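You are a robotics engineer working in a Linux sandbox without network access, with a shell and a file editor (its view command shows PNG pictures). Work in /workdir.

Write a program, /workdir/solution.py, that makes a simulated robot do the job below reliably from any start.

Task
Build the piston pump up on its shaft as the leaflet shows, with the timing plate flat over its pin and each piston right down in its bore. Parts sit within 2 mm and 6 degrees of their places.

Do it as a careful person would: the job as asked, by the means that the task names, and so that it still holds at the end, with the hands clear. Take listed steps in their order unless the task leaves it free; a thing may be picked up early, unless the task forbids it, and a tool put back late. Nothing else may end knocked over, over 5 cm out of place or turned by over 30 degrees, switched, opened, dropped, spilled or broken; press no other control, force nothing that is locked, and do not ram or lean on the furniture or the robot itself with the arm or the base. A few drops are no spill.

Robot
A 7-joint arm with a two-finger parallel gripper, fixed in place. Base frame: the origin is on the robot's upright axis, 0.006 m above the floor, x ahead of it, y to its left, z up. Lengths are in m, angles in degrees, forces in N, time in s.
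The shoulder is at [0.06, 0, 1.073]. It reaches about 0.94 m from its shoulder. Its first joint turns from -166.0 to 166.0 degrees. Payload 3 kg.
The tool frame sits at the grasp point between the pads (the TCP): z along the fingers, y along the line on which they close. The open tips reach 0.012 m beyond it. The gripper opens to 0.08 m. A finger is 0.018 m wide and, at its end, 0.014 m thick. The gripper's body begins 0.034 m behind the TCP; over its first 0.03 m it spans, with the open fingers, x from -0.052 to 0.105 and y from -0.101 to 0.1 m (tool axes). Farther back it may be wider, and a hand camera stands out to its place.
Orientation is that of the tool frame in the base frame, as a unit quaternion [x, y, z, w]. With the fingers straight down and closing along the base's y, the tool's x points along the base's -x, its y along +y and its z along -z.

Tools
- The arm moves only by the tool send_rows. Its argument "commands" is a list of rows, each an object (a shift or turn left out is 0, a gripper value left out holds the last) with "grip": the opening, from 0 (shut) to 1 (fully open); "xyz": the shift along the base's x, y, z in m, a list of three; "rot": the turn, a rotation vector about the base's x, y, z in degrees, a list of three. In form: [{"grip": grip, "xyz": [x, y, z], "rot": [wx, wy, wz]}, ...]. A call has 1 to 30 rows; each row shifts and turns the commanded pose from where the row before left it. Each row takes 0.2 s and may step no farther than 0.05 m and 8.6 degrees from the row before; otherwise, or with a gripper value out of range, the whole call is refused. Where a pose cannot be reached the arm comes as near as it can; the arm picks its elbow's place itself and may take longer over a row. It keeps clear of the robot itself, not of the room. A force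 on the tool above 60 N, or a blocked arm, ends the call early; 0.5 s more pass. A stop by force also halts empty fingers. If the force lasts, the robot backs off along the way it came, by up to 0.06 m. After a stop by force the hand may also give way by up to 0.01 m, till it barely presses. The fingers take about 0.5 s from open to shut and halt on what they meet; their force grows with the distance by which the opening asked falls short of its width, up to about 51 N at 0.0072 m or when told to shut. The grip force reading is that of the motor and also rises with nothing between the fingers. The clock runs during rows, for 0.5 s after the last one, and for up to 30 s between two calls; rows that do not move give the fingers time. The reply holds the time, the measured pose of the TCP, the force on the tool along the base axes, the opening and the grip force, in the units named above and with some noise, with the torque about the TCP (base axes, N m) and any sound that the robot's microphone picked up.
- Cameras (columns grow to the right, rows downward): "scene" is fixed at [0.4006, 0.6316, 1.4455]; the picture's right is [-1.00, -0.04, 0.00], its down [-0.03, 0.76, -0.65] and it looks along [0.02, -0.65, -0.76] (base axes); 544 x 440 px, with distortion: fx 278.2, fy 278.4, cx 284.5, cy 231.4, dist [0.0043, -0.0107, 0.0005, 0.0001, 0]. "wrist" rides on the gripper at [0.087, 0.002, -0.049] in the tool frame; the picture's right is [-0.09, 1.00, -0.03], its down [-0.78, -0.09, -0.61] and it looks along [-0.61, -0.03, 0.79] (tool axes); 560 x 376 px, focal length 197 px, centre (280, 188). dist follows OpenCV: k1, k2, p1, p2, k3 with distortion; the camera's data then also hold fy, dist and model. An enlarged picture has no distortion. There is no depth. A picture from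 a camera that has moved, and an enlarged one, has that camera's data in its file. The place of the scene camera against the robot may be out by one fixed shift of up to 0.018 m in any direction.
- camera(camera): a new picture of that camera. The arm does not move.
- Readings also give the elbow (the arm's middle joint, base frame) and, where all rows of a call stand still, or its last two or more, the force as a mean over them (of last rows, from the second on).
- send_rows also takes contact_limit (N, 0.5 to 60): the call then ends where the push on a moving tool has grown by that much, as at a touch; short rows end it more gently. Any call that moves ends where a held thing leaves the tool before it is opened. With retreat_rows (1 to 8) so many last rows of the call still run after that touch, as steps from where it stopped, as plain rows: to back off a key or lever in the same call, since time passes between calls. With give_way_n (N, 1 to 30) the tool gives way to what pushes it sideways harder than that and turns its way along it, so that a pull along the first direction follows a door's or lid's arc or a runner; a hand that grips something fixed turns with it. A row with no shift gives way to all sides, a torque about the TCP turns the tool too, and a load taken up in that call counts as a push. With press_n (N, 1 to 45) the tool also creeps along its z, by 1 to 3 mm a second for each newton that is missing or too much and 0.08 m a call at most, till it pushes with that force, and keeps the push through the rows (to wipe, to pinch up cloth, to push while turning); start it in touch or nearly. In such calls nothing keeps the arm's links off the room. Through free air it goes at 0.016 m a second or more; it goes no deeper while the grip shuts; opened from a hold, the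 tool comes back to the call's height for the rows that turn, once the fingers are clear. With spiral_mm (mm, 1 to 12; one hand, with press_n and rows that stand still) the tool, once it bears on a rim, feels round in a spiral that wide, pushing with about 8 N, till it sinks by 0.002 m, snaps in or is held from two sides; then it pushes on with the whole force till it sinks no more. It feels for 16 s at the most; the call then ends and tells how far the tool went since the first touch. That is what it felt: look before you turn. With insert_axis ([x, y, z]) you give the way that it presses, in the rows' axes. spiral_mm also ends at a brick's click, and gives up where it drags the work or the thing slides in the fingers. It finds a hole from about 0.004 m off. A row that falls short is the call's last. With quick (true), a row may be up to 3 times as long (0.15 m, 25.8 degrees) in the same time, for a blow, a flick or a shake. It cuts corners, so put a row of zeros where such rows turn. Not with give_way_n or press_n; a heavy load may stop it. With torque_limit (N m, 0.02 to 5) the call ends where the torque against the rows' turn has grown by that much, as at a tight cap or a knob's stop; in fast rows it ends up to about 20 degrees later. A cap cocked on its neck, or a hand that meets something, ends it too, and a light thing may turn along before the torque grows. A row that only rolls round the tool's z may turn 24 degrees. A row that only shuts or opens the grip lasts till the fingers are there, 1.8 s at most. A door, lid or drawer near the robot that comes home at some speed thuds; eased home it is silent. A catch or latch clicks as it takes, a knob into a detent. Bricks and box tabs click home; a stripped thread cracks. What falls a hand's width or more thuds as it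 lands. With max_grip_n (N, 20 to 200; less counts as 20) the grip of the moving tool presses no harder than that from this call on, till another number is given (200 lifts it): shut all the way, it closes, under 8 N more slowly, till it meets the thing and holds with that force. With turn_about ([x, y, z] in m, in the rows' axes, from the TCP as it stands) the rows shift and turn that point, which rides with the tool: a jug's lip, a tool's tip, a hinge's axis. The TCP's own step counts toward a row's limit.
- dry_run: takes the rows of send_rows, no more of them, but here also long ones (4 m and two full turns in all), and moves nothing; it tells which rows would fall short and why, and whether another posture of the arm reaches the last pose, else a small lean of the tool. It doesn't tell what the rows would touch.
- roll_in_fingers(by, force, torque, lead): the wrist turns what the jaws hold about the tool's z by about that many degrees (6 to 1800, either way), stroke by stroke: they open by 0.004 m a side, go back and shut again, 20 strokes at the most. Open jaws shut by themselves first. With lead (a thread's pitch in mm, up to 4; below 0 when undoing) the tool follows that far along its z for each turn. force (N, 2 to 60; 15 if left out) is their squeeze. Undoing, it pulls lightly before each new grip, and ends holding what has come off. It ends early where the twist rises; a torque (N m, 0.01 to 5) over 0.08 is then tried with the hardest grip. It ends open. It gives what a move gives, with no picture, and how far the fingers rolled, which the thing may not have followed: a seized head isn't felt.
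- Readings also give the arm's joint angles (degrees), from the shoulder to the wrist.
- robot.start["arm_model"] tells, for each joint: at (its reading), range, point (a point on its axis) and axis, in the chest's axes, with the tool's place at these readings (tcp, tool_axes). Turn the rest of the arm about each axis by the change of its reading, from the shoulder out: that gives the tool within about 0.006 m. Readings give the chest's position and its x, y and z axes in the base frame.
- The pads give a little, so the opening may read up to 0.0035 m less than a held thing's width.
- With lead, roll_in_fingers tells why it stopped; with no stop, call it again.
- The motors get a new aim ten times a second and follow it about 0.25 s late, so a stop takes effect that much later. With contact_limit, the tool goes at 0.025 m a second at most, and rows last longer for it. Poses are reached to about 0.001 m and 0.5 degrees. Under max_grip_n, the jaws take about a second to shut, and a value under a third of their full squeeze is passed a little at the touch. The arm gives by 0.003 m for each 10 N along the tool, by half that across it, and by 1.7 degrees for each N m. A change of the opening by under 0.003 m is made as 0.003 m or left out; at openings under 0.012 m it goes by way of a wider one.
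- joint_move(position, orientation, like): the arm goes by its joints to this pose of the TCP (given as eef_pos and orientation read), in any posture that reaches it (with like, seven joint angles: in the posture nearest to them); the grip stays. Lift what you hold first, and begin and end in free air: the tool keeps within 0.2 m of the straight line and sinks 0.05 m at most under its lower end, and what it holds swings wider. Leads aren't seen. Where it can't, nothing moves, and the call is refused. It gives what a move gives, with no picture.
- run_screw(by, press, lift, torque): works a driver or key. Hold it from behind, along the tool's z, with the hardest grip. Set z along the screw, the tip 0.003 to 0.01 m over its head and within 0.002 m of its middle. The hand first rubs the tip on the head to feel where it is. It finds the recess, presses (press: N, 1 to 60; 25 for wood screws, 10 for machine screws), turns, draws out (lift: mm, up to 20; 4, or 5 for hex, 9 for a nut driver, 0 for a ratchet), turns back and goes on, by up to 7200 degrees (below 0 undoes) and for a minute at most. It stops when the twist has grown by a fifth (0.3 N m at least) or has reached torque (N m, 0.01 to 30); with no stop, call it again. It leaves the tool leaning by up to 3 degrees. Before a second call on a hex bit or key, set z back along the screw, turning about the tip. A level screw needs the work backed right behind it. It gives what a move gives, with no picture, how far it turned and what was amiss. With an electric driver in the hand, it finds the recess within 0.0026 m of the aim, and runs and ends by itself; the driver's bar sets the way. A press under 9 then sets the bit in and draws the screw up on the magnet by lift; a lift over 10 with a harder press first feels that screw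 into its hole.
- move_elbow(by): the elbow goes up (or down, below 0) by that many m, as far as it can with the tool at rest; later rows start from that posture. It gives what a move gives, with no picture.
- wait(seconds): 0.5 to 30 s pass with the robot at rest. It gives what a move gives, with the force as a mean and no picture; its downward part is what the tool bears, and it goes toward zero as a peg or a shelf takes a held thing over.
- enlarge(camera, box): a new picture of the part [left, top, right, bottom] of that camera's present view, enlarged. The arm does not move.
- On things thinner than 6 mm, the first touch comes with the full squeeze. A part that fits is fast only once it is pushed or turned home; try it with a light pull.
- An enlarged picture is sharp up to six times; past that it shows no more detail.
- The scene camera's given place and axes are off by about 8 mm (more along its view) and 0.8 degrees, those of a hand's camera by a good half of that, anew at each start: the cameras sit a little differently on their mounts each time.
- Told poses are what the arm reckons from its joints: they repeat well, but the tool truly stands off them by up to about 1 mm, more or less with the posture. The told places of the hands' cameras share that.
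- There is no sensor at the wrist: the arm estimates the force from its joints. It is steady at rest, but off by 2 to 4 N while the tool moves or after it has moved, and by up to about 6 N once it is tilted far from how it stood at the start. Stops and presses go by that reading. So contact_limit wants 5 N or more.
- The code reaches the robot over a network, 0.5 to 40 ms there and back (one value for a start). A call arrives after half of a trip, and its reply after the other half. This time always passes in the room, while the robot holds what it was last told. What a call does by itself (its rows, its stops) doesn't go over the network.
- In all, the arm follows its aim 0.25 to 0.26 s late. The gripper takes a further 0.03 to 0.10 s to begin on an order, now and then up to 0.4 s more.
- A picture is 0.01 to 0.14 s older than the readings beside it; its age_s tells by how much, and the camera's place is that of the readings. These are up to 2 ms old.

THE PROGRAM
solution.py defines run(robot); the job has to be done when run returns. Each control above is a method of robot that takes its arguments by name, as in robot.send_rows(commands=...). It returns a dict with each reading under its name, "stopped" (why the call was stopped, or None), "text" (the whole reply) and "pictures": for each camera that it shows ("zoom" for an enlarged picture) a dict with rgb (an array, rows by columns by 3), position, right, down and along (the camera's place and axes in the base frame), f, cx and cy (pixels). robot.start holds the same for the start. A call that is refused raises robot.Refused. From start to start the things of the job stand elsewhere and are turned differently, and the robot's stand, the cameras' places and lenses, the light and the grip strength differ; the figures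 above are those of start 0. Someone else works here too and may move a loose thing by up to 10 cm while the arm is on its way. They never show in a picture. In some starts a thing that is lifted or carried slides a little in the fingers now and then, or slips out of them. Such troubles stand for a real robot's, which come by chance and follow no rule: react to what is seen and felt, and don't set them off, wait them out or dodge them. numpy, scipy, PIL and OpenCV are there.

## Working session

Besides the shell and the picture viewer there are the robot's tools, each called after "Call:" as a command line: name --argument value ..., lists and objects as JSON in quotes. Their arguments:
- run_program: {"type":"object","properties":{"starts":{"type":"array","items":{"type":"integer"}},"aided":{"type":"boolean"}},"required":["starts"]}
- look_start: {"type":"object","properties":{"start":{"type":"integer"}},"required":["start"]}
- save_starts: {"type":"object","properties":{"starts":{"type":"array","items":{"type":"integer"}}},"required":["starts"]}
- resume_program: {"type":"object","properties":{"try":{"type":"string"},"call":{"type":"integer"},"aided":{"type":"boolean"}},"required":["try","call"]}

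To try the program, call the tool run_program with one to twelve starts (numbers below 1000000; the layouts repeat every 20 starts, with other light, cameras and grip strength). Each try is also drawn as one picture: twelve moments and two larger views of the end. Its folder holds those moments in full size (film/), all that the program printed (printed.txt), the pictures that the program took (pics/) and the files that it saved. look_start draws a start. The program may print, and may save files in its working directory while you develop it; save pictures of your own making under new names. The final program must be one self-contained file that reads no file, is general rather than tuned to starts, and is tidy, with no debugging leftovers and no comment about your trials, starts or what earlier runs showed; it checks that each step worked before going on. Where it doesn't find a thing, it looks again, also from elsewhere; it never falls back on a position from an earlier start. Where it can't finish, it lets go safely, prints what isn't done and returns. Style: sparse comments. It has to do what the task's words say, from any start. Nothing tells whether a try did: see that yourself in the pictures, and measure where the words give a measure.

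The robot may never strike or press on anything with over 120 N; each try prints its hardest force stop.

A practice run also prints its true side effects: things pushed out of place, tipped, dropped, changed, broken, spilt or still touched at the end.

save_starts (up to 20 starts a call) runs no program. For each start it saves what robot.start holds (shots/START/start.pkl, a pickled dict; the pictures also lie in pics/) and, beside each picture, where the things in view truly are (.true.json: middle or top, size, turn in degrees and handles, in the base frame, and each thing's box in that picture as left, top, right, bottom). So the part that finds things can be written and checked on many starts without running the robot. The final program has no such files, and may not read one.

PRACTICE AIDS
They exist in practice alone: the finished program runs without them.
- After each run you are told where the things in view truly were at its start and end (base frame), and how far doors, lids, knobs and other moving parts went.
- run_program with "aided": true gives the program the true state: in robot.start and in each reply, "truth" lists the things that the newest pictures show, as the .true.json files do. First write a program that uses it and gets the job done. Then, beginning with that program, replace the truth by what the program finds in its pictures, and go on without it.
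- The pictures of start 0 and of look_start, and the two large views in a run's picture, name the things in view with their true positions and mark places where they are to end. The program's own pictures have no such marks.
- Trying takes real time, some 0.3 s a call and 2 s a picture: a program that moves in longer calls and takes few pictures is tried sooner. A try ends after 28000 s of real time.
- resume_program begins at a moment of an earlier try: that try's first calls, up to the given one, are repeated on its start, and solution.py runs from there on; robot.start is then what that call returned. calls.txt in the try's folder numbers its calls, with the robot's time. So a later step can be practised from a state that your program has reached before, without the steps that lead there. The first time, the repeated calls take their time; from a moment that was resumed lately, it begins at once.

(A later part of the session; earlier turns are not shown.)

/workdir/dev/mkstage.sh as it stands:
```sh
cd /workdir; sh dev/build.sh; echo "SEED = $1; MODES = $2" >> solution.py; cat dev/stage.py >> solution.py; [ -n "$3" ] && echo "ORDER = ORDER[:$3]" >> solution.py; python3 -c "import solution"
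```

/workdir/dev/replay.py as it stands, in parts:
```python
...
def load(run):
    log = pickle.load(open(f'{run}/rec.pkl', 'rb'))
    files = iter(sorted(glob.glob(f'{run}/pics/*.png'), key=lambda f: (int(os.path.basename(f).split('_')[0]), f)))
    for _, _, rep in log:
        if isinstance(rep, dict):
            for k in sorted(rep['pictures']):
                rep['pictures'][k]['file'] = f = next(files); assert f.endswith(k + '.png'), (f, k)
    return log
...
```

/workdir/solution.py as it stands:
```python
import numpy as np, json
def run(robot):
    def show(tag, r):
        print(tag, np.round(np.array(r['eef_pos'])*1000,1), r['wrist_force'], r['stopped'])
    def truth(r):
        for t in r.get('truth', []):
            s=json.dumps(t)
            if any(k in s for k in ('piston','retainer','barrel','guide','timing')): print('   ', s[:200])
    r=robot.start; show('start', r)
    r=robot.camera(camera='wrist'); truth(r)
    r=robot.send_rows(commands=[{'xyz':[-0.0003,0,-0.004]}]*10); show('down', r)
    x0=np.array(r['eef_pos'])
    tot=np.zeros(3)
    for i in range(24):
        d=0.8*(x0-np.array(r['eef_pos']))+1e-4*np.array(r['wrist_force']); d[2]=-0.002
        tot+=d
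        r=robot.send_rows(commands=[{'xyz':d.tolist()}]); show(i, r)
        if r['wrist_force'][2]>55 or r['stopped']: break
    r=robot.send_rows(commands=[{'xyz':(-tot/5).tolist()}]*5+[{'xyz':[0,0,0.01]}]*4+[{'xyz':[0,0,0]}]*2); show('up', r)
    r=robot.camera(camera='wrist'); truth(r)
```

View /workdir/dev/m.png

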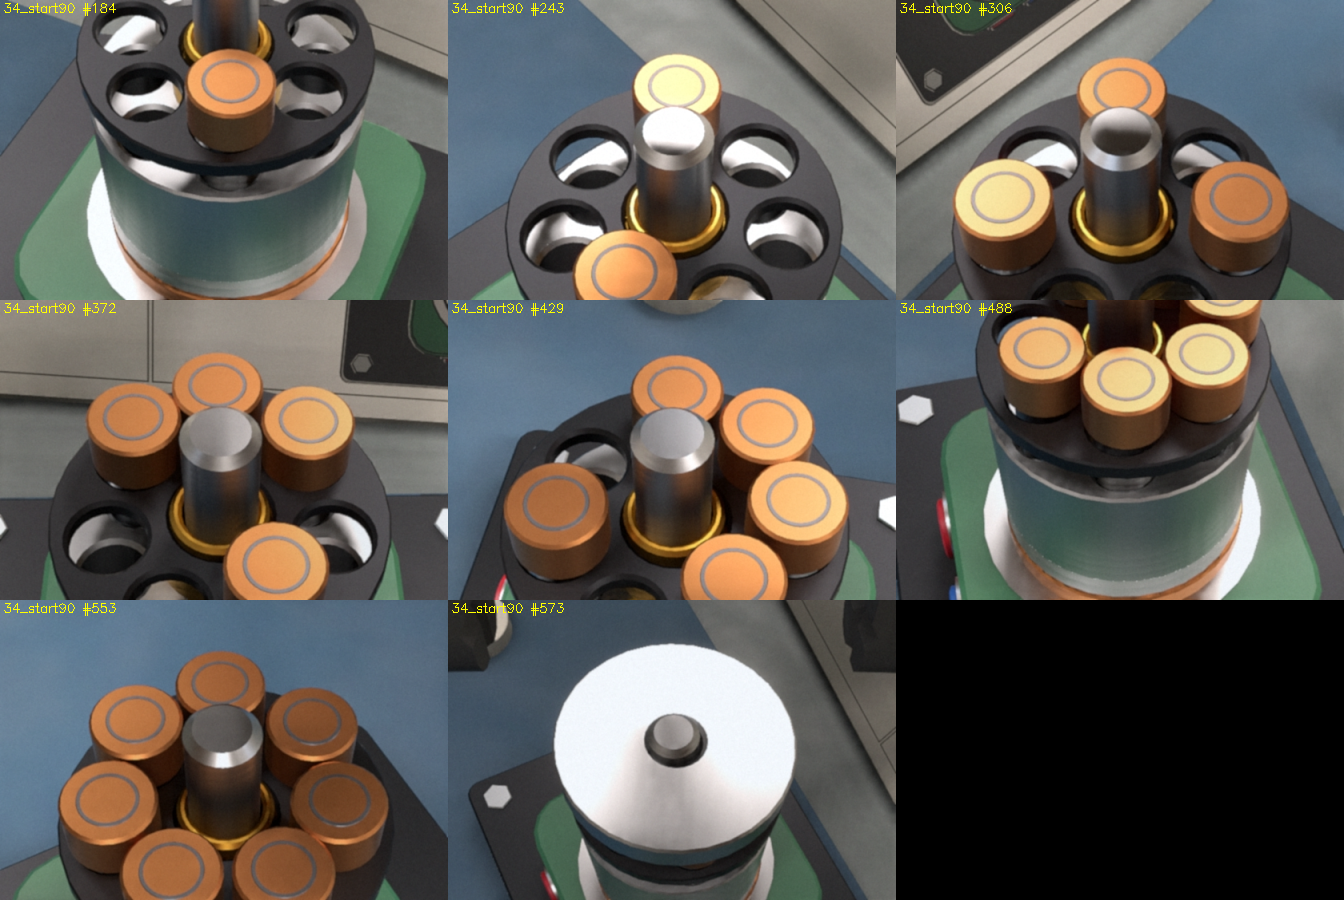

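```bash
cd /workdir && cat > dev/pushz.py <<'E'
import pickle,sys,re,numpy as np,os
np.set_printoptions(precision=1,suppress=True,linewidth=200)
for d in sys.argv[1:]:
    if not os.path.exists(d+'/trace.txt') or not os.path.exists(d+'/rec.pkl'): continue
    log=pickle.load(open(d+'/rec.pkl','rb'))
    z=[];f=[];xy=[];sc=None
    for l in open(d+'/trace.txt'):
        m=re.match(r'#(\d+)\s+push \S+ \(4, 52\) (\d+)',l)
        if m:
            i=int(m[1])
            try: p=np.array(log[i-1][2]['eef_pos'])*1000
            except Exception: continue
            z.append(p[2]); f.append(int(m[2])); xy.append(p[:2])
    if len(z)>=7:
        z=np.array(z); xy=np.array(xy); c=xy.mean(0); a=np.degrees(np.arctan2(*(xy-c).T[::-1])); k=np.round(((a-a[0])%360)/51.43).astype(int)%7
        print(d[5:],'range %.1f'%np.ptp(z),z-np.median(z),''.join(map(str,k)),'F',int(np.median(f)))
E
python3 dev/pushz.py runs/02[4-9]_* runs/03[0-4]_* | sort -k3 -n -r | head -30
```

```text
034_start90 range 2.0 [-0.1 -0.2 -0.6  0.   0.3  1.4  1.4] 0423516 F 50
030_start45 range 1.7 [-0.2 -0.3 -0.2  0.   1.3  0.   1.4] 0423156 F 32
033_start77 range 1.6 [-0.7 -1.  -0.8 -0.3  0.3  0.6  0.4  0.5] 05364421 F 38
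034_start87 range 0.8 [-0.2 -0.2 -0.3  0.4  0.5  0.   0.1] 0256143 F 30
034_start94 range 0.6 [-0.1 -0.1  0.   0.  -0.1  0.5  0.3] 0423516 F 34
033_start78 range 0.5 [ 0.1  0.  -0.3  0.2 -0.1  0.  -0.1] 0351426 F 16
030_start53 range 0.5 [ 0.   0.1  0.1  0.  -0.1 -0.2  0.3] 0536142 F 13
024_start52 range 0.5 [-0.1  0.2  0.   0.  -0.3  0.1 -0.3] 0354621 F 14
034_start95 range 0.4 [ 0.  -0.1 -0.3  0.1  0.1  0.1  0. ] 0356241 F 30
034_start89 range 0.4 [ 0.   0.2 -0.2  0.  -0.1  0.1  0.1] 0351426 F 18
034_start88 range 0.4 [ 0.   0.   0.2  0.1 -0.2 -0.2  0. ] 0423516 F 14
034_start85 range 0.4 [ 0.3  0.   0.  -0.1 -0.1  0.   0.2] 0534612 F 12
034_start83 range 0.4 [-0.2 -0.2  0.   0.2 -0.2  0.1  0.1] 0354216 F 34
033_start80 range 0.4 [-0.3 -0.2  0.   0.  -0.1  0.   0.1] 0356412 F 17
033_start76 range 0.4 [ 0.2 -0.1  0.  -0.2 -0.2  0.   0.1] 0423156 F 12
033_start71 range 0.4 [ 0.  -0.1 -0.2  0.1  0.1  0.2  0. ] 0243516 F 26
028_start67 range 0.4 [-0.1 -0.3  0.1  0.1  0.   0.1 -0.1] 0243516 F 13
024_start61 range 0.4 [ 0.  -0.2 -0.1  0.1 -0.1  0.1  0.2] 0351426 F 22
024_start60 range 0.4 [-0.2  0.   0.  -0.1  0.   0.   0.2] 0356412 F 16
034_start97 range 0.3 [ 0.1 -0.1  0.2 -0.1 -0.1  0.   0.1] 0354126 F 15
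034_start86 range 0.3 [-0.1  0.   0.  -0.1 -0.2  0.   0.1] 0354216 F 22
034_start84 range 0.3 [ 0.  -0.1 -0.2  0.   0.1 -0.1  0. ] 0423651 F 14
033_start79 range 0.3 [ 0.  -0.2  0.   0.   0.1  0.   0. ] 0421356 F 21
033_start74 range 0.3 [-0.1 -0.1  0.1 -0.2  0.   0.   0. ] 0246315 F 15
033_start73 range 0.3 [ 0.  -0.1  0.   0.2  0.1  0.   0. ] 0426351 F 16
033_start72 range 0.3 [-0.1  0.  -0.2  0.1  0.   0.  -0.2] 0354621 F 22
030_start42 range 0.3 [ 0.   0.1  0.2  0.   0.   0.  -0.1] 0354126 F 22
028_start68 range 0.3 [ 0.  -0.1 -0.1  0.1  0.   0.2  0.1] 0536421 F 42
028_start66 range 0.3 [-0.1 -0.2  0.  -0.1  0.1  0.   0. ] 0354126 F 17
028_start65 range 0.3 [ 0.  -0.2  0.1  0.   0.1  0.1  0. ] 0526431 F 15
```

```bash
cd /workdir && python3 - <<'E'
import pickle,json
log=pickle.load(open('runs/034_start90/rec.pkl','rb'))
calls=[(i,n,kw) for i,(n,kw,r) in enumerate(log) if 178<=i<=306 and n=='send_rows']
open('solution.py','w').write('CALLS='+repr(calls)+'''
import numpy as np, json
def run(robot):
    last=None
    for i,n,kw in CALLS:
        r=getattr(robot,n)(**kw)
        p=np.round(np.array(r['eef_pos'])*1000,1); f=r['wrist_force']
        if np.hypot(p[0]-747,p[1]-259)>60: continue
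        t=robot.camera(camera='wrist').get('truth',[])
        s=[(x['name'].split()[-1][:3]+x['name'][:1],round(1000*x['centre'][0]),round(1000*x['centre'][1]),round(1000*x['foot_top_z'][0]),round(1000*x['centre'][2]),round(1000*x['foot_top_z'][1]),x['tilt']) for x in t if 'centre' in x and np.hypot(x['centre'][0]-.747,x['centre'][1]-.259)<.03 and any(k in x['name'] for k in ('slipper','barrel','retainer plate'))]
        print(i,p[2],f[2],' '.join(','.join(map(str,x)) for x in s) if s!=last else '', file=open('tl.txt','a')); last=s
''')
E
```

```text
(no output)
```

Call:
resume_program --try "034_start90" --call 177 --aided true

```text
start 90: the program ran to its end; ended at 372 s after 210 calls; force stops 0; side effects: none; picture: runs/036_start90/film.png
truly, at the start (base frame, m): timing plate middle [0.641, 0.372, 0.755], turned -17.0 degrees; piston barrel middle [0.598, 0.195, 0.763], turned -113.0 degrees; retainer guide middle [0.431, 0.451, 0.751], turned 52.0 degrees; retainer plate middle [0.59, 0.452, 0.754], turned -46.0 degrees; thrust plate middle [0.852, -0.062, 0.756], turned -57.0 degrees; slipper piston middle [0.794, 0.142, 0.77], turned -57.0 degrees; slipper piston middle [0.818, 0.106, 0.77], turned -57.0 degrees; slipper piston middle [0.842, 0.069, 0.77], turned -57.0 degrees; slipper piston middle [0.899, 0.013, 0.77], turned -132.0 degrees; slipper piston middle [0.675, 0.051, 0.77], turned -48.0 degrees; slipper piston middle [0.75, 0.019, 0.77], turned -63.0 degrees; slipper piston middle [0.807, -0.003, 0.77], turned -176.0 degrees
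truly, at the end (base frame, m): timing plate middle [0.747, 0.259, 0.787], turned -57.0 degrees; piston barrel middle [0.746, 0.259, 0.809], turned -109.0 degrees; retainer guide middle [0.746, 0.259, 0.834], turned 25.0 degrees; retainer plate middle [0.746, 0.259, 0.837], turned -57.0 degrees; thrust plate middle [0.853, -0.062, 0.756], turned -57.0 degrees; slipper piston middle [0.795, 0.142, 0.77], turned -57.0 degrees; slipper piston middle [0.818, 0.106, 0.77], turned -57.0 degrees; slipper piston middle [0.842, 0.069, 0.77], turned -57.0 degrees; slipper piston middle [0.899, 0.013, 0.77], turned -132.0 degrees; slipper piston middle [0.737, 0.244, 0.824], turned -41.0 degrees; slipper piston middle [0.748, 0.277, 0.824], turned -29.0 degrees; slipper piston middle [0.763, 0.254, 0.825], turned 126.0 degrees; port block middle [0.746, 0.259, 0.803], turned -57.0 degrees; piston pump board middle [0.676, 0.214, 0.75], turned -57.0 degrees; leaflet middle [0.906, 0.378, 0.869], turned -62.0 degrees
```

```bash
cd /workdir && cat runs/036_start90/tl.txt | cut -c1-190
```

```text
178 861.5 42.3 barp,746,259,790,809,828,0 plar,746,259,835,837,839,0 piss,737,243,797,823,849,1
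179 861.5 43.9 
180 861.5 47.6 
181 861.5 50.8 
182 861.7 2.3 barp,746,259,790,809,828,0 plar,746,259,835,837,839,0 piss,737,243,797,823,849,0
183 902.9 0.0 
196 918.3 0.7 barp,746,259,790,809,828,0 plar,746,259,835,837,839,0 piss,737,243,797,823,849,0 piss,747,276,866,892,918,1
199 906.8 1.3 barp,746,259,790,809,828,0 plar,746,259,835,837,839,0 piss,737,243,797,823,849,0 piss,748,276,854,880,906,0
200 877.5 1.6 barp,746,259,790,809,828,0 plar,746,259,835,837,839,0 piss,737,243,797,823,849,0 piss,748,277,825,851,877,1
201 877.5 4.2 
202 877.5 8.3 
203 877.4 11.5 barp,746,259,790,809,828,0 plar,746,259,835,837,839,0 piss,737,243,797,823,849,1 piss,748,277,825,851,877,1
204 877.4 14.9 barp,746,259,790,809,828,0 plar,746,259,835,837,839,0 piss,737,243,797,823,849,0 piss,748,277,825,851,877,1
205 876.0 15.9 barp,746,259,790,809,828,0 plar,746,259,835,837,839,0 piss,737,244,797,823,849,0 piss,748,277,824,850,876,1
206 874.1 17.8 barp,746,259,790,809,828,0 plar,746,259,835,837,839,0 piss,737,244,797,823,849,1 piss,748,277,822,848,874,1
207 874.1 5.6 barp,746,259,790,809,828,0 plar,746,259,835,837,839,0 piss,737,243,797,823,849,0 piss,748,277,822,848,874,1
209 873.2 0.2 
210 900.2 1.1 
211 902.5 1.0 
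212 902.5 0.9 
213 886.6 1.6 
214 886.5 3.9 barp,746,259,790,809,828,0 plar,746,259,835,837,839,0 piss,737,244,797,823,849,0 piss,748,277,822,848,874,1
215 886.5 7.2 barp,746,259,790,809,828,0 plar,746,259,835,837,839,0 piss,737,244,797,823,849,1 piss,749,277,822,848,874,2
216 886.5 9.8 barp,746,259,790,809,828,0 plar,746,259,835,837,839,0 piss,737,244,797,823,849,0 piss,749,277,822,848,874,2
217 886.4 13.7 barp,746,259,790,809,828,0 plar,746,259,835,837,839,0 piss,737,244,797,823,849,0 piss,748,277,822,848,874,1
218 885.8 16.4 barp,746,259,790,809,828,0 plar,746,259,835,837,839,0 piss,737,244,797,823,849,0 piss,748,277,821,847,874,1
219 885.8 18.5 
220 885.7 21.6 barp,746,259,790,809,828,0 plar,746,259,835,837,839,0 piss,737,244,797,823,849,1 piss,748,277,821,847,873,1
221 885.7 23.7 barp,746,259,790,809,828,0 plar,746,259,835,837,839,0 piss,737,244,797,823,849,1 piss,749,277,821,847,873,1
222 885.7 26.4 
223 885.7 29.6 
224 884.7 31.6 barp,746,259,790,809,828,0 plar,746,259,835,837,839,0 piss,737,244,797,823,849,1 piss,749,277,820,846,872,1
225 882.0 33.6 barp,746,259,790,809,828,0 plar,746,259,835,837,839,0 piss,737,244,797,823,849,1 piss,748,277,818,844,870,1
226 882.0 35.3 
227 880.4 33.7 barp,746,259,790,809,828,0 plar,746,259,835,837,839,0 piss,737,244,797,823,849,1 piss,748,277,816,842,868,1
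228 877.8 33.1 barp,746,259,790,809,828,0 plar,746,259,835,837,839,0 piss,737,244,797,823,849,1 piss,748,277,814,840,866,0
229 876.6 34.3 barp,746,259,790,809,828,0 plar,746,259,835,837,839,0 piss,737,244,797,823,849,1 piss,748,277,812,838,864,1
230 873.9 32.9 barp,746,259,790,809,828,0 plar,746,259,835,837,839,0 piss,737,244,797,823,849,1 piss,748,277,810,836,861,0
231 872.4 34.1 barp,746,259,790,809,828,0 plar,746,259,835,837,839,0 piss,737,244,797,823,849,1 piss,748,277,808,834,860,0
232 870.0 35.5 barp,746,259,790,809,828,0 plar,746,259,835,837,839,0 piss,737,244,797,823,849,1 piss,748,277,806,832,858,1
233 866.9 33.8 barp,746,259,790,809,828,0 plar,746,259,835,837,839,0 piss,737,244,797,823,849,1 piss,748,277,803,829,855,0
234 865.9 33.7 barp,746,259,790,809,828,0 plar,746,259,835,837,839,0 piss,737,244,797,823,849,1 piss,748,277,802,828,854,0
235 864.0 32.5 barp,746,259,790,809,828,0 plar,746,259,835,837,839,0 piss,737,244,797,823,849,1 piss,748,277,800,826,852,0
236 862.2 33.6 barp,746,259,790,809,828,0 plar,746,259,835,837,839,0 piss,737,244,797,823,849,1 piss,748,277,798,824,850,0
237 861.4 35.6 barp,746,259,790,809,828,0 plar,746,259,835,837,839,0 piss,737,244,797,823,849,1 piss,748,277,797,823,849,0
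238 861.4 40.0 barp,746,259,790,809,828,0 plar,746,259,835,837,839,0 piss,737,244,797,823,849,1 piss,749,277,797,823,849,0
239 861.3 42.8 
240 861.3 45.9 
241 861.5 2.2 barp,746,259,790,809,828,0 plar,746,259,835,837,839,0 piss,737,244,797,823,849,0 piss,748,277,797,823,849,0
242 903.0 1.0 
255 919.2 2.6 barp,746,259,790,809,828,0 plar,746,259,835,837,839,0 piss,737,244,797,823,849,0 piss,748,277,797,823,849,0 piss,763,254,866,892,918,1
258 906.9 1.0 barp,746,259,790,809,828,0 plar,746,259,835,837,839,0 piss,737,244,797,823,849,0 piss,748,277,797,823,849,0 piss,763,253,854,880,906,0
259 888.6 2.4 barp,746,259,790,809,828,0 plar,746,259,834,838,841,2 piss,737,244,797,823,849,1 piss,749,277,797,823,849,0 piss,763,253,836,862,888,1
260 888.5 5.2 
261 888.4 8.7 barp,746,259,790,809,828,0 plar,746,259,834,838,841,3 piss,737,244,797,823,849,1 piss,749,277,797,823,849,0 piss,763,253,836,862,888,1
262 888.2 11.8 barp,746,259,790,809,828,0 plar,746,259,834,838,842,3 piss,737,244,797,823,849,1 piss,749,277,797,823,849,0 piss,763,253,836,862,888,1
263 888.1 14.8 barp,746,259,790,809,828,0 plar,746,259,833,838,842,4 piss,737,244,797,823,849,1 piss,749,277,797,823,849,1 piss,763,253,835,861,888,1
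264 888.0 17.0 barp,746,259,790,809,828,0 plar,746,259,833,838,843,4 piss,737,244,797,823,850,1 piss,749,277,797,823,849,1 piss,763,253,835,861,887,2
265 887.8 19.0 barp,746,259,790,809,828,0 plar,746,259,833,838,843,5 piss,737,244,797,823,850,1 piss,749,277,797,824,850,1 piss,763,253,835,861,887,1
266 886.3 18.9 barp,746,259,790,809,828,0 plar,746,259,833,838,843,5 piss,737,244,797,824,850,1 piss,748,277,797,824,850,1 piss,763,253,834,860,886,2
267 886.2 17.6 barp,746,259,790,809,828,0 plar,746,259,833,838,843,5 piss,737,244,797,824,850,1 piss,748,277,797,824,850,2 piss,763,253,833,860,886,2
269 886.5 0.5 barp,746,259,790,809,828,0 plar,746,259,835,837,839,0 piss,737,244,797,824,850,1 piss,748,277,798,824,850,1 piss,762,254,834,860,887,3
270 900.5 1.5 
271 902.8 1.5 
272 902.8 1.4 
273 898.3 1.6 barp,746,259,790,809,828,0 plar,746,259,835,837,840,1 piss,737,244,797,824,850,1 piss,748,277,798,824,850,1 piss,762,254,834,860,886,4
274 898.2 4.4 barp,746,259,790,809,828,0 plar,746,259,835,837,840,1 piss,737,244,797,824,850,1 piss,748,277,798,824,850,1 piss,762,254,834,860,886,3
275 898.1 6.5 barp,746,259,790,809,828,0 plar,746,259,834,837,841,3 piss,737,244,797,824,850,1 piss,748,277,798,824,850,1 piss,762,254,834,860,886,2
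276 892.2 3.5 barp,746,259,790,809,828,0 plar,746,259,833,838,842,4 piss,737,244,798,824,850,1 piss,748,277,798,824,850,2 piss,763,253,828,854,880,1
277 892.2 5.5 
278 891.9 8.0 barp,746,259,790,809,828,0 plar,746,259,833,838,842,4 piss,737,244,798,824,850,1 piss,748,277,797,824,850,2 piss,763,253,828,854,880,0
279 891.8 9.4 barp,746,259,790,809,828,0 plar,746,259,833,838,843,5 piss,737,244,798,824,850,1 piss,748,277,797,824,850,2 piss,763,253,828,854,880,0
280 891.7 10.5 barp,746,259,790,809,828,0 plar,746,259,833,838,843,5 piss,737,244,798,824,850,1 piss,748,277,797,824,850,2 piss,763,253,828,854,879,0
281 891.7 13.7 barp,746,259,790,809,828,0 plar,746,259,833,838,843,5 piss,737,244,798,824,850,1 piss,748,277,797,824,850,2 piss,763,253,828,853,879,1
282 891.5 16.9 barp,746,259,790,809,828,0 plar,746,259,833,838,843,5 piss,737,244,798,824,850,1 piss,748,277,797,824,850,2 piss,763,253,827,853,879,1
283 884.6 13.3 barp,746,259,790,809,828,0 plar,746,259,835,837,839,0 piss,737,244,798,824,850,1 piss,748,277,797,824,850,2 piss,763,254,820,846,872,1
284 884.6 15.4 
285 884.6 16.8 barp,746,259,790,809,828,0 plar,746,259,835,837,839,0 piss,737,244,798,824,850,1 piss,748,277,797,824,850,2 piss,763,253,820,846,872,1
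286 884.5 19.6 
287 884.5 22.5 
288 884.4 25.3 
289 884.4 28.4 
290 884.2 32.7 
291 884.2 35.4 barp,746,259,790,809,828,0 plar,746,259,835,837,839,0 piss,737,244,798,824,850,1 piss,748,277,797,824,850,2 piss,764,254,820,846,872,1
292 883.5 36.5 barp,746,259,790,809,828,0 plar,746,259,835,837,839,0 piss,737,244,798,824,850,1 piss,748,277,797,824,850,2 piss,764,254,819,845,871,1
293 881.8 37.2 barp,746,259,790,809,828,0 plar,746,259,835,837,839,0 piss,737,244,798,824,850,1 piss,748,277,797,824,850,2 piss,764,254,818,844,870,1
294 881.4 39.2 barp,746,259,790,809,828,0 plar,746,259,835,837,839,0 piss,737,244,798,824,850,1 piss,748,277,797,824,850,2 piss,764,254,817,843,869,1
295 880.5 40.6 barp,746,259,790,809,828,0 plar,746,259,835,837,839,0 piss,737,244,798,824,850,1 piss,748,277,797,824,850,2 piss,764,254,816,842,868,1
296 877.9 40.7 barp,746,259,790,809,828,0 plar,747,259,835,837,839,0 piss,737,244,798,824,850,1 piss,749,277,797,824,850,2 piss,764,254,814,840,866,1
297 876.6 42.1 barp,746,259,790,809,828,0 plar,747,259,835,837,839,0 piss,737,244,798,824,850,1 piss,749,277,797,824,850,2 piss,764,254,813,839,865,1
298 873.8 41.1 barp,746,259,790,809,828,0 plar,747,259,835,837,839,0 piss,737,244,798,824,850,1 piss,749,277,797,824,850,2 piss,764,254,810,836,862,1
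299 872.2 40.6 barp,746,259,790,809,828,0 plar,747,259,835,837,839,0 piss,737,244,798,824,850,1 piss,749,277,797,824,850,2 piss,764,254,808,834,860,1
300 869.2 38.9 barp,746,259,790,809,828,0 plar,747,259,835,837,839,0 piss,737,244,798,824,850,1 piss,748,277,797,824,850,2 piss,764,254,805,831,857,0
301 867.0 38.7 barp,746,259,790,809,828,0 plar,747,259,835,837,839,0 piss,737,244,798,824,850,1 piss,748,277,797,824,850,2 piss,764,254,803,829,855,0
302 865.5 40.3 barp,746,259,790,809,828,0 plar,747,259,835,837,839,0 piss,737,244,798,824,850,1 piss,748,277,797,824,850,2 piss,764,254,801,827,853,0
303 863.3 39.4 barp,746,259,790,809,828,0 plar,747,259,835,837,839,0 piss,737,244,798,824,850,1 piss,748,277,797,824,850,2 piss,764,254,799,825,851,0
304 872.2 0.8 barp,746,259,790,809,828,0 plar,746,259,835,837,839,0 piss,737,244,798,824,850,1 piss,748,277,798,824,850,2 piss,763,254,799,825,851,0
305 914.4 1.2 
```

```bash
cd /workdir && cat dev/edit.py; cat dev/mkstage.sh | head -30; cat dev/replay.py | head -60; cat src/d_bench.py
```

```text
def sub(path, old, new):
    s = open('/workdir/' + path).read()
    assert s.count(old) == 1, (path, s.count(old), old)
    open('/workdir/' + path, 'w').write(s.replace(old, new))
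def cut(path, first, last, new):
    s = open('/workdir/' + path).read()
    assert s.count(first) == 1, (path, s.count(first), first)
    a = s.index(first); b = s.index(last, a + 1)
    open('/workdir/' + path, 'w').write(s[:a] + new + s[b:])
A,B,C,D,E='src/a_geometry.py','src/b_vision.py','src/c_robot.py','src/d_bench.py','src/e_job.py'
def swap(p,a,b,new):
    s=open(p).read(); i=s.index(a); j=s.index(b,i); open(p,'w').write(s[:i]+new+s[j:])
cd /workdir; sh dev/build.sh; echo "SEED = $1; MODES = $2" >> solution.py; cat dev/stage.py >> solution.py; [ -n "$3" ] && echo "ORDER = ORDER[:$3]" >> solution.py; python3 -c "import solution"
import pickle, glob, json, sys, os, time
for _f in sorted(glob.glob('/workdir/src/*.py')): exec(compile(open(_f).read(), _f, 'exec'))
np.set_printoptions(precision=2, suppress=True, linewidth=200)
NAMES={'timing plate':'timing plate','piston barrel':'barrel','retainer guide':'retainer guide','retainer plate':'retainer plate','slipper piston':'piston','thrust plate':'thrust plate'}
def load(run):
    log = pickle.load(open(f'{run}/rec.pkl', 'rb'))
    files = iter(sorted(glob.glob(f'{run}/pics/*.png'), key=lambda f: (int(os.path.basename(f).split('_')[0]), f)))
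    for _, _, rep in log:
        if isinstance(rep, dict):
            for k in sorted(rep['pictures']):
                rep['pictures'][k]['file'] = f = next(files); assert f.endswith(k + '.png'), (f, k)
    return log
def picture(run, log, i):
    for k, p in log[i][2]['pictures'].items():
        if k != 'scene': return dict(p, rgb=cv2.imread(p['file'])[:, :, ::-1].copy())
class Replay:
    class Refused(Exception): pass
    def __init__(s, run):
        s.run = run; s.log = load(run); s.i = 0; s.start = s._rep(0)
    def _rep(s, i):
        rep = s.log[i][2]
        if isinstance(rep, str): raise s.Refused(rep)
        rep = dict(rep); rep['pictures'] = {k: dict(p, rgb=cv2.imread(p['file'])[:, :, ::-1].copy()) for k, p in rep['pictures'].items()}
        return rep
    def __getattr__(s, name):
        def call(**kw):
            s.i += 1
            assert s.log[s.i][0] == name, (s.i, name, s.log[s.i][0])
            return s._rep(s.i)
        return call
def overlay(shot, bodies, others=(), k=1.0, text=''):
    im = cv2.resize(shot.rgb.astype(np.uint8)[:, :, ::-1], None, fx=k, fy=k, interpolation=cv2.INTER_CUBIC if k > 1 else cv2.INTER_AREA)
    for b in bodies:
        for u in shot.project(apply(b.pose, b.scale * b.outline(shot.eye, others)[0])):
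            if shot.shows(u): cv2.circle(im, tuple(np.round(((u + .5) * k - .5) * 8).astype(int)), 5, (0, 0, 255), -1, cv2.LINE_AA, 3)
    im = im[::-1, ::-1].copy(); cv2.putText(im, text, (3, 12), 0, 0.42, (0, 255, 255), 1)
    return im
def sheet(ims, cols, out='/workdir/dev/m.png'):
    ims = list(ims)
    while len(ims) % cols: ims.append(0 * ims[0])
    cv2.imwrite(out, np.vstack([np.hstack(ims[i:i + cols]) for i in range(0, len(ims), cols)]))
def nearest_true(body, truth):
    part = PARTS[body.shape]; c = body.point(0, 0, -part.height / 2)
    ts = [t for t in truth if NAMES.get(t['name']) == part.name]
    if not ts: return None
    t = min(ts, key=lambda t: norm(1000 * np.array(t['centre']) - c))
    return c - 1000 * np.array(t['centre'])
def context(run):
    """block, fix and mount of a recorded run"""
    import re
    run = run if run.startswith('/') else '/workdir/runs/' + run
    log = load(run)
    v = [float(x) for x in re.findall(r'-?\d+\.?\d*(?:e-?\d+)?', [l for l in open(run + '/trace.txt') if l.startswith('block')][0])]
    block = Body(BLOCK, shift(*v[:3]) @ turn('z', v[3]), v[4]); fix = twist(np.array(v[5:11]))
    def reading(i):
        while not (isinstance(log[i][2], dict) and 'eef_pos' in log[i][2] and 'grip_width' in log[i][2]): i -= 1
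        return log[i][2]
    def tool(i):
        r = reading(i); return frame(Rotation.from_quat(r['orientation']).as_matrix(), 1000 * np.array(r['eef_pos']))
    def shot(i): return Shot(picture(run, log, i), fix)
# ---------------------------------------------------------------- the bench

def clearance(points, bodies):
    return np.min([body.distance(points) for body in bodies] + [np.full(len(points), 99.0)], 0)


def coincide(shot, a, b):
    """Whether two bodies are readings of the same thing in a picture."""
    a_at, b_at = (body.place if body.shape is PISTON.shape else middle_of(body) for body in (a, b))
    return norm(shot.at_height(a_at, b_at[2]) - b_at) < 0.5 * max(PARTS[a.shape].width, PARTS[b.shape].width)


def distinct(shot, bodies):
    """The best reading of each thing."""
    best = []
    for body in sorted(bodies, key=lambda body: (FAINT - body.support) * detail(shot, body)):
        if not any(coincide(shot, body, other) for other in best):
            best.append(body)
    return best


class Bench:
    """What is known of the port block, the fitted parts and the loose ones."""

    def __init__(self, arm, eye):
        self.arm, self.eye = arm, eye
        self.block, self.fitted, self.loose = None, [], []

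    @property
    def scale(self):
        return self.block.scale

    def level(self, z):
        return self.block.point(0, 0, z)[2]

    def overhead(self, pose):
        return raised(pose, max(0, self.level(SHAFT_TOP) + 85 - pose[2, 3]))

    def travel(self, goal, opening=None):
        self.arm.go(self.overhead(self.arm.aim), self.overhead(goal), goal, opening=opening)

    def find_block(self):
        for yaw, radius in itertools.product((25, -25, 75, -75), (430, 520)):
            try:
                self.arm.go(hand_pose([*(SHOULDER[:2] + polar(radius, yaw)), 1100], yaw, 5), opening=80)
            except Trouble:
                continue
            wide = self.eye.wide()
            for place in green_rings(wide, np.r_[polar(620, yaw), BENCH_HEIGHT + 40])[:3]:
                guesses = [Body(BLOCK_FROM_AFAR, shift(*wide.at_height(place, place[2] + dz)), USUAL_SCALE)
                           for dz in range(-30, 31, 10)]
                seen = locate(self.eye.zoom(place, 105), [g for guess in guesses for g in spun(guess, 180, 4)],
                              25, (30, 30, 15, 0.5, 0.5, 5))
                if seen.support > CLEAR:
                    self.block = Body(BLOCK, seen.pose, seen.scale)
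                    return
        raise Trouble("the port block was not found")

    def face_pin(self, shot):
        """The block looks much alike from its back: the dark pin tells its front."""
        def brightness(body):
            return np.median(shot.sample(shot.rgb, shot.project([[body.point(*PIN, z) for z in (1, 2, 3)]])))
        self.block = min(spun(self.block, 360, 180), key=brightness)

    def calibrate(self):
        """Views the block from all round to find its pose, its size and how the camera really sits."""
        shots, sightings = [], []
        ahead = bearing(self.block.place - SHOULDER)
        for yaw, tilt, offset in ((0, 0, (-20, 0, 190)), (-70, 0, (0, 0, 135)), (0, 0, (0, -65, 130)),
                                  (0, 0, (0, 65, 130)), (75, 0, (-20, 0, 135)), (100, 40, (0, 0, 130)),
                                  (165, 25, (0, 0, 135)), (165, 0, (-10, 0, 150))):
            goal = hand_pose(self.block.place + apply(turn("z", ahead + yaw), offset), ahead + yaw, tilt)
            if strain(goal) > 100 or not self.arm.reaches(goal):
                continue
            self.arm.go(goal)
            shot = self.eye.close_up(self.block, 10)
            guesses = [self.block.at(raised(self.block.pose, dz)) for dz in range(-16, 17, 4)]
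            seen = locate(shot, guesses, 30, (10, 10, 10, 1, 1, 2))
            if seen.support > LIKELY:
                if not shots:
                    self.block = seen
                    self.face_pin(shot)
                    seen = self.block
                shots.append(shot)
                sightings.append(inv(shot.pose) @ seen.pose)
        if len(shots) < 4:
            raise Trouble("the port block could not be measured")
        self.adjust(shots, sightings)

    def adjust(self, shots, sightings):
        start = shift(*self.block.place) @ turn("z", bearing(self.block.pose[:, 0]))
        size, points = self.scale, BLOCK.edges[::5, :3]

        def block_of(x):
            return Body(BLOCK, nudged(start, np.r_[x[6:9], 0, 0, x[9]]), size * (1 + x[10] / 100))

        def in_camera(shot, x):
            block = block_of(x)
            return inv(shot.told @ twist(x)) @ block.pose @ frame(block.scale * np.eye(3))

        def misses(x):
            return np.ravel([shot.pixels(apply(in_camera(shot, x), points)) - shot.pixels(apply(seen, size * points))
                             for shot, seen in zip(shots, sightings)])

        rough = least_squares(misses, np.zeros(11), loss="soft_l1").x
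        views = [(shot, block_of(rough).outline((shot.told @ twist(rough))[:3, 3]),
                  lambda x, shot=shot: in_camera(shot, rough + x)) for shot in shots]
        fine, support = snap(views, [3] * 11, (2, 1.5, 1, 1))
        if support < FAINT:
            raise Trouble("the views of the port block do not agree")
        self.block, self.eye.fix = block_of(rough + fine), twist(rough + fine)

    def resting(self, part, shot, spot, floor):
        place = shot.at_height(spot, self.level(MAT_TOP + floor + part.height))
        return Body(part.shape, shift(*place), self.scale)

    def hand(self, shot):
        return Body(hand_shape(round(self.arm.opening)), self.eye.tool_pose(shot))

    def mat(self):
        return Body(MAT, self.block.pose, self.scale)

    def pump(self):
        return [self.block] + self.fitted

    def holed(self):
        """Which of the fitted parts is the top one with holes for the pistons."""
        return max((i for i, body in enumerate(self.fitted) if PARTS[body.shape].period == SEVENTH), default=None)

    def move_pump(self, by):
        self.block, *self.fitted = [body.at(by @ body.pose, body.support) for body in self.pump()]

    def follow(self, held=None):
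        """Measures the pump anew from the arm's present posture; its holed parts have some play."""
        shot = self.eye.zoom(np.vstack([body.corners() for body in self.pump()]), 3)
        hand = self.hand(shot)
        screens = [hand] + ([held.at(hand.pose @ held.pose)] if held else [])
        seen = locate(shot, [self.block], 6, SLIDING, screens + self.fitted)
        if seen.support < LIKELY:
            guesses = [self.block.at(self.block.pose @ turn("z", a)) for a in range(-30, 31, 3)]
            far = locate(self.eye.close_up(self.block, 100), guesses, 110, SLIDING, [hand])
            seen = far if far.support > SURE else seen
        if seen.support > LIKELY:
            self.move_pump(seen.pose @ inv(self.block.pose))
        if top := self.holed():
            holed = self.fitted[top]
            guesses = [holed.at(holed.pose @ turn("z", a)) for a in (-3, 0, 3)]
            seen = locate(shot, guesses, 1, SWIVELLING, screens + [body for body in self.pump() if body is not holed])
            if seen.support > LIKELY and norm((seen.place - self.block.place)[:2]) < 1.8:
                moved = seen.pose @ inv(holed.pose)
                self.fitted[top:] = [body.at(moved @ body.pose, seen.support) for body in self.fitted[top:]]

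    def known(self, part):
        return [body for body in self.loose if body.shape is part.shape]

    def near_mat(self, place):
        x, y, _ = self.block.local(place)
        return abs(x) < 470 and -330 < y < 160

    def mistaken(self, body):
        """Whether a sighting is really of a fitted part: it lies in that one's place, or under its own seat."""
        local = self.block.local(body.corners())
        sunk = norm(local.mean(0)[:2]) < 25 and local[:, 2].max() < PARTS[body.shape].top - 3
        return sunk or any(other.shape is body.shape and norm(other.place - body.place) < 8 for other in self.fitted)

    def plausible(self, body):
        """A part neither floats nor lies inside something."""
        solids = [self.mat()] + ([] if body.shape is PISTON.shape else self.pump())
        return (not self.mistaken(body) and clearance(body.corners(), solids).min() > -8
                and clearance(body.corners(), solids + self.pump()).min() < 25)

    def detect(self, shot, middle, reach):
        """The parts that stand upright on the mat or on a stand."""
        guesses = []
        for height in (5, 14, 40):
            for spot in round_spots(shot, np.r_[middle[:2], self.level(MAT_TOP + height)], reach, 28 * self.scale):
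                for part in (BARREL,) if height > 20 else (TIMING, RETAINER, THRUST):
                    guesses.append((self.resting(part, shot, spot, 8 if height == 14 else 0), part.period, 3))
        for spot in warm_spots(shot, np.r_[middle[:2], self.level(MAT_TOP + 25)], reach, (PALE, RICH)):
            # Cut off by the picture's border, a piston's head and the guide look alike.
            if shot.shows(shot.project(spot), BORDER):
                guesses += [(self.resting(part, shot, spot, 0), 0, 8) for part in (PISTON, GUIDE)]
        for guess, period, slide in guesses:
            if norm((guess.place - self.block.place)[:2]) > 40 and self.near_mat(guess.place):
                body = judged(shot, locate(shot, spun(guess, period), slide, keep=2))
                if abs(body.place[2] - guess.place[2]) < 9 and body.support > SURE:
                    yield body

    def detect_fallen(self, shot, middle, reach, part, upright):
        """Looks closer at whatever the upright parts and the pump do not account for."""
        small, hand = part in (PISTON, GUIDE), self.hand(shot)
        solids = upright + self.pump() + [self.mat()]
        accounted = self.fitted + [body for body in upright if body.support > (SURE if part is PISTON else CLEAR)]
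        accounted = [body for body in accounted if PARTS[body.shape].warm or not small]
        for spot in (warm_spots if small else busy_spots)(shot, middle + [0, 0, 15], reach):
            ray = np.linspace(shot.eye, shot.at_height(spot, middle[2] - 10), 400)
            gaps = clearance(ray, solids)
            place = ray[np.argmax(gaps < 0.5)]
            if clearance(place[None], accounted)[0] < 2 or hand.hides(place[None], shot.eye)[0]:
                continue
            place = shot.at_height(place, place[2] + min(part.width - 1, part.height + 10) / 2)
            if not self.near_mat(place):
                continue
            close = self.eye.zoom(place, 55)
            if part is not PISTON:
                fits = readings(close, part, place, self.scale, self.pump() + [hand])
                if body := likeliest(close, filter(self.plausible, fits)):
                    yield body
            elif (stem := stem_of(close, place)) is not None:
                yield fallen_piston([(close.eye, place, stem)], self.scale)

    def scan(self, middle, half, fallen=None):
        """Brings the list of loose parts up to date round a place on the mat."""
        middle = np.r_[middle[:2], self.level(MAT_TOP)]
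        shot = self.eye.zoom([middle + self.block.pose[:3, :3] @ [x, y, z] for x in (-half[0], half[0])
                              for y in (-half[1], half[1]) for z in (0, 55)], 0)
        reach = 1.2 * norm(half)
        found, unseen = distinct(shot, self.detect(shot, middle, reach)), []
        screens = found + [self.hand(shot)] + self.pump()
        for old in self.loose:
            if any(old.shape is new.shape and norm(old.place - new.place) < 10 for new in found):
                continue
            others = [body for body in screens if norm(body.place - old.place) > 15]
            hidden = any(body.hides(old.place[None], shot.eye)[0] for body in others)
            if hidden or not shot.shows(shot.project(old.place), BORDER):
                unseen.append(old)
            elif not lying_piston(old) and confirmed(shot, locate(shot, [old], 4, FREE, self.pump())):
                found.append(old)
        if fallen:
            found += list(self.detect_fallen(shot, middle, reach, fallen, found + unseen))
        self.loose = [body for body in distinct(shot, found)
                      if not any(coincide(shot, body, other) for other in self.fitted[4:])]
        self.loose += [old for old in unseen if all(norm(old.place - new.place) > 10 for new in self.loose)]

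    def update(self, old, new):
        self.loose.remove(old)
        if not new:
            raise Trouble(f"the {PARTS[old.shape].name} is no longer where it was")
        self.loose.append(new)
        return new

    def look_closer(self, body):
        """Measures a loose part from close by; it may lie otherwise than it seemed from afar."""
        part, shot = PARTS[body.shape], self.eye.close_up(body, 10)
        others = self.pump() + [self.hand(shot)]
        # Seen end-on, a small part is a mere ring that tells nothing of how it leans.
        end_on = part in (PISTON, GUIDE) and abs(body.local(shot.eye)[2]) > 0.93 * norm(body.local(shot.eye))
        seen = locate(shot, [body], 10, RESTING if end_on else FREE, others)
        fits = [] if part is PISTON or end_on else readings(shot, part, middle_of(body), self.scale, others)
        best = likeliest(shot, filter(self.plausible, fits))
        bettered = best and evidence(shot, best) > 1.05 * evidence(shot, seen)
        if confirmed(shot, seen) and self.plausible(seen) and not bettered:
            best = seen
        return self.update(body, best)

    def view_end(self, barrel):
        """Looks at the near end of a barrel that lies on its side, to tell its top from its bottom."""
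        back = bearing(self.block.pose[:, 1])
        along = back + wrap(bearing(barrel.pose[:, 2]) - back, 180)
        self.view(barrel.place[:2] - polar(120, along), along)
        shot = self.eye.close_up(barrel, 15)
        seen = either_end(shot, barrel, 10, self.pump() + [self.hand(shot)])
        return self.update(barrel, likeliest(shot, [seen]))

    def view_sides(self, piston):
        """Measures a fallen piston from both its sides."""
        head, sights = piston.point(0, 0, -5), []
        for side in polar(90, bearing(piston.pose[:, 2]) + np.array([-90, 90])):
            self.view(head[:2] + side, bearing(head - SHOULDER) + 40)
            shot = self.eye.zoom(head, 60)
            for spot in sorted(warm_spots(shot, head, 40), key=lambda spot: norm(spot - head))[:1]:
                if (stem := stem_of(shot, spot)) is not None:
                    sights.append((shot.eye, spot, stem))
        if not sights:
            return self.update(piston, None)
        seen = fallen_piston(sights, self.scale)
        # Its lit side makes the head seem higher than it is.
        seen.pose = raised(seen.pose, -3.5)
        head, on_mat = seen.point(0, 0, -5), self.level(MAT_TOP + PISTON.width / 2)
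        if abs(head[2] - on_mat) < 5 and abs(lean(seen.pose) - 88) < 9:
            seen.pose = (shift(*head[:2], on_mat) @ turn("ZY", [bearing(seen.pose[:, 2]), 88])
                         @ shift(0, 0, 5 * self.scale))
        return self.update(piston, seen)

    def view(self, middle, yaw, opening=80):
        """Puts the camera over a place on the mat, as near as the arm easily gets and clear of the leaflet."""
        easiest = bearing(middle[:2] - SHOULDER[:2]) + 45
        yaw = easiest + np.clip(wrap(yaw - easiest), -125, 125)
        x, y, _ = self.block.local([*middle[:2] - polar(45, yaw), 0])
        out = (self.block.point(x, min(y, 80), 0) - SHOULDER)[:2]
        place = SHOULDER[:2] + polar(np.clip(norm(out), 330, 740), bearing(out))
        self.travel(hand_pose([*place, self.level(175)], yaw, 10), opening)

    def survey(self, swing=0, fallen=None, rows=(-175, 0), columns=(300, 100, -100, -300)):
        for x in columns:
            self.view(self.block.point(0.85 * x, -85, 0), bearing(self.block.pose[:, 1]) + swing)
            for y in rows:
                self.scan(self.block.point(x, y, 0), (135, 110), fallen)

    def bare_spot(self):
        """A place on the mat in front of the block with nothing near it."""
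        middle = self.block.point(0, -150, MAT_TOP)
        self.view(middle, bearing(middle - SHOULDER), opening=None)
        edges, places, valid = level_edges(self.eye.zoom(middle, 170), middle, 220, 2)
        local = self.block.local(places)
        bare = valid & (abs(edges) < 0.6) & (abs(local[..., 0]) < 380) & (abs(local[..., 1] + 150) < 90)
        room = 2 * cv2.distanceTransform(bare.astype(np.uint8), cv2.DIST_L2, 5)
        score = np.minimum(room, 80) - 0.1 * abs(norm((places - SHOULDER)[..., :2], axis=2) - 540)
        return places[np.unravel_index(score.argmax(), score.shape)]
```

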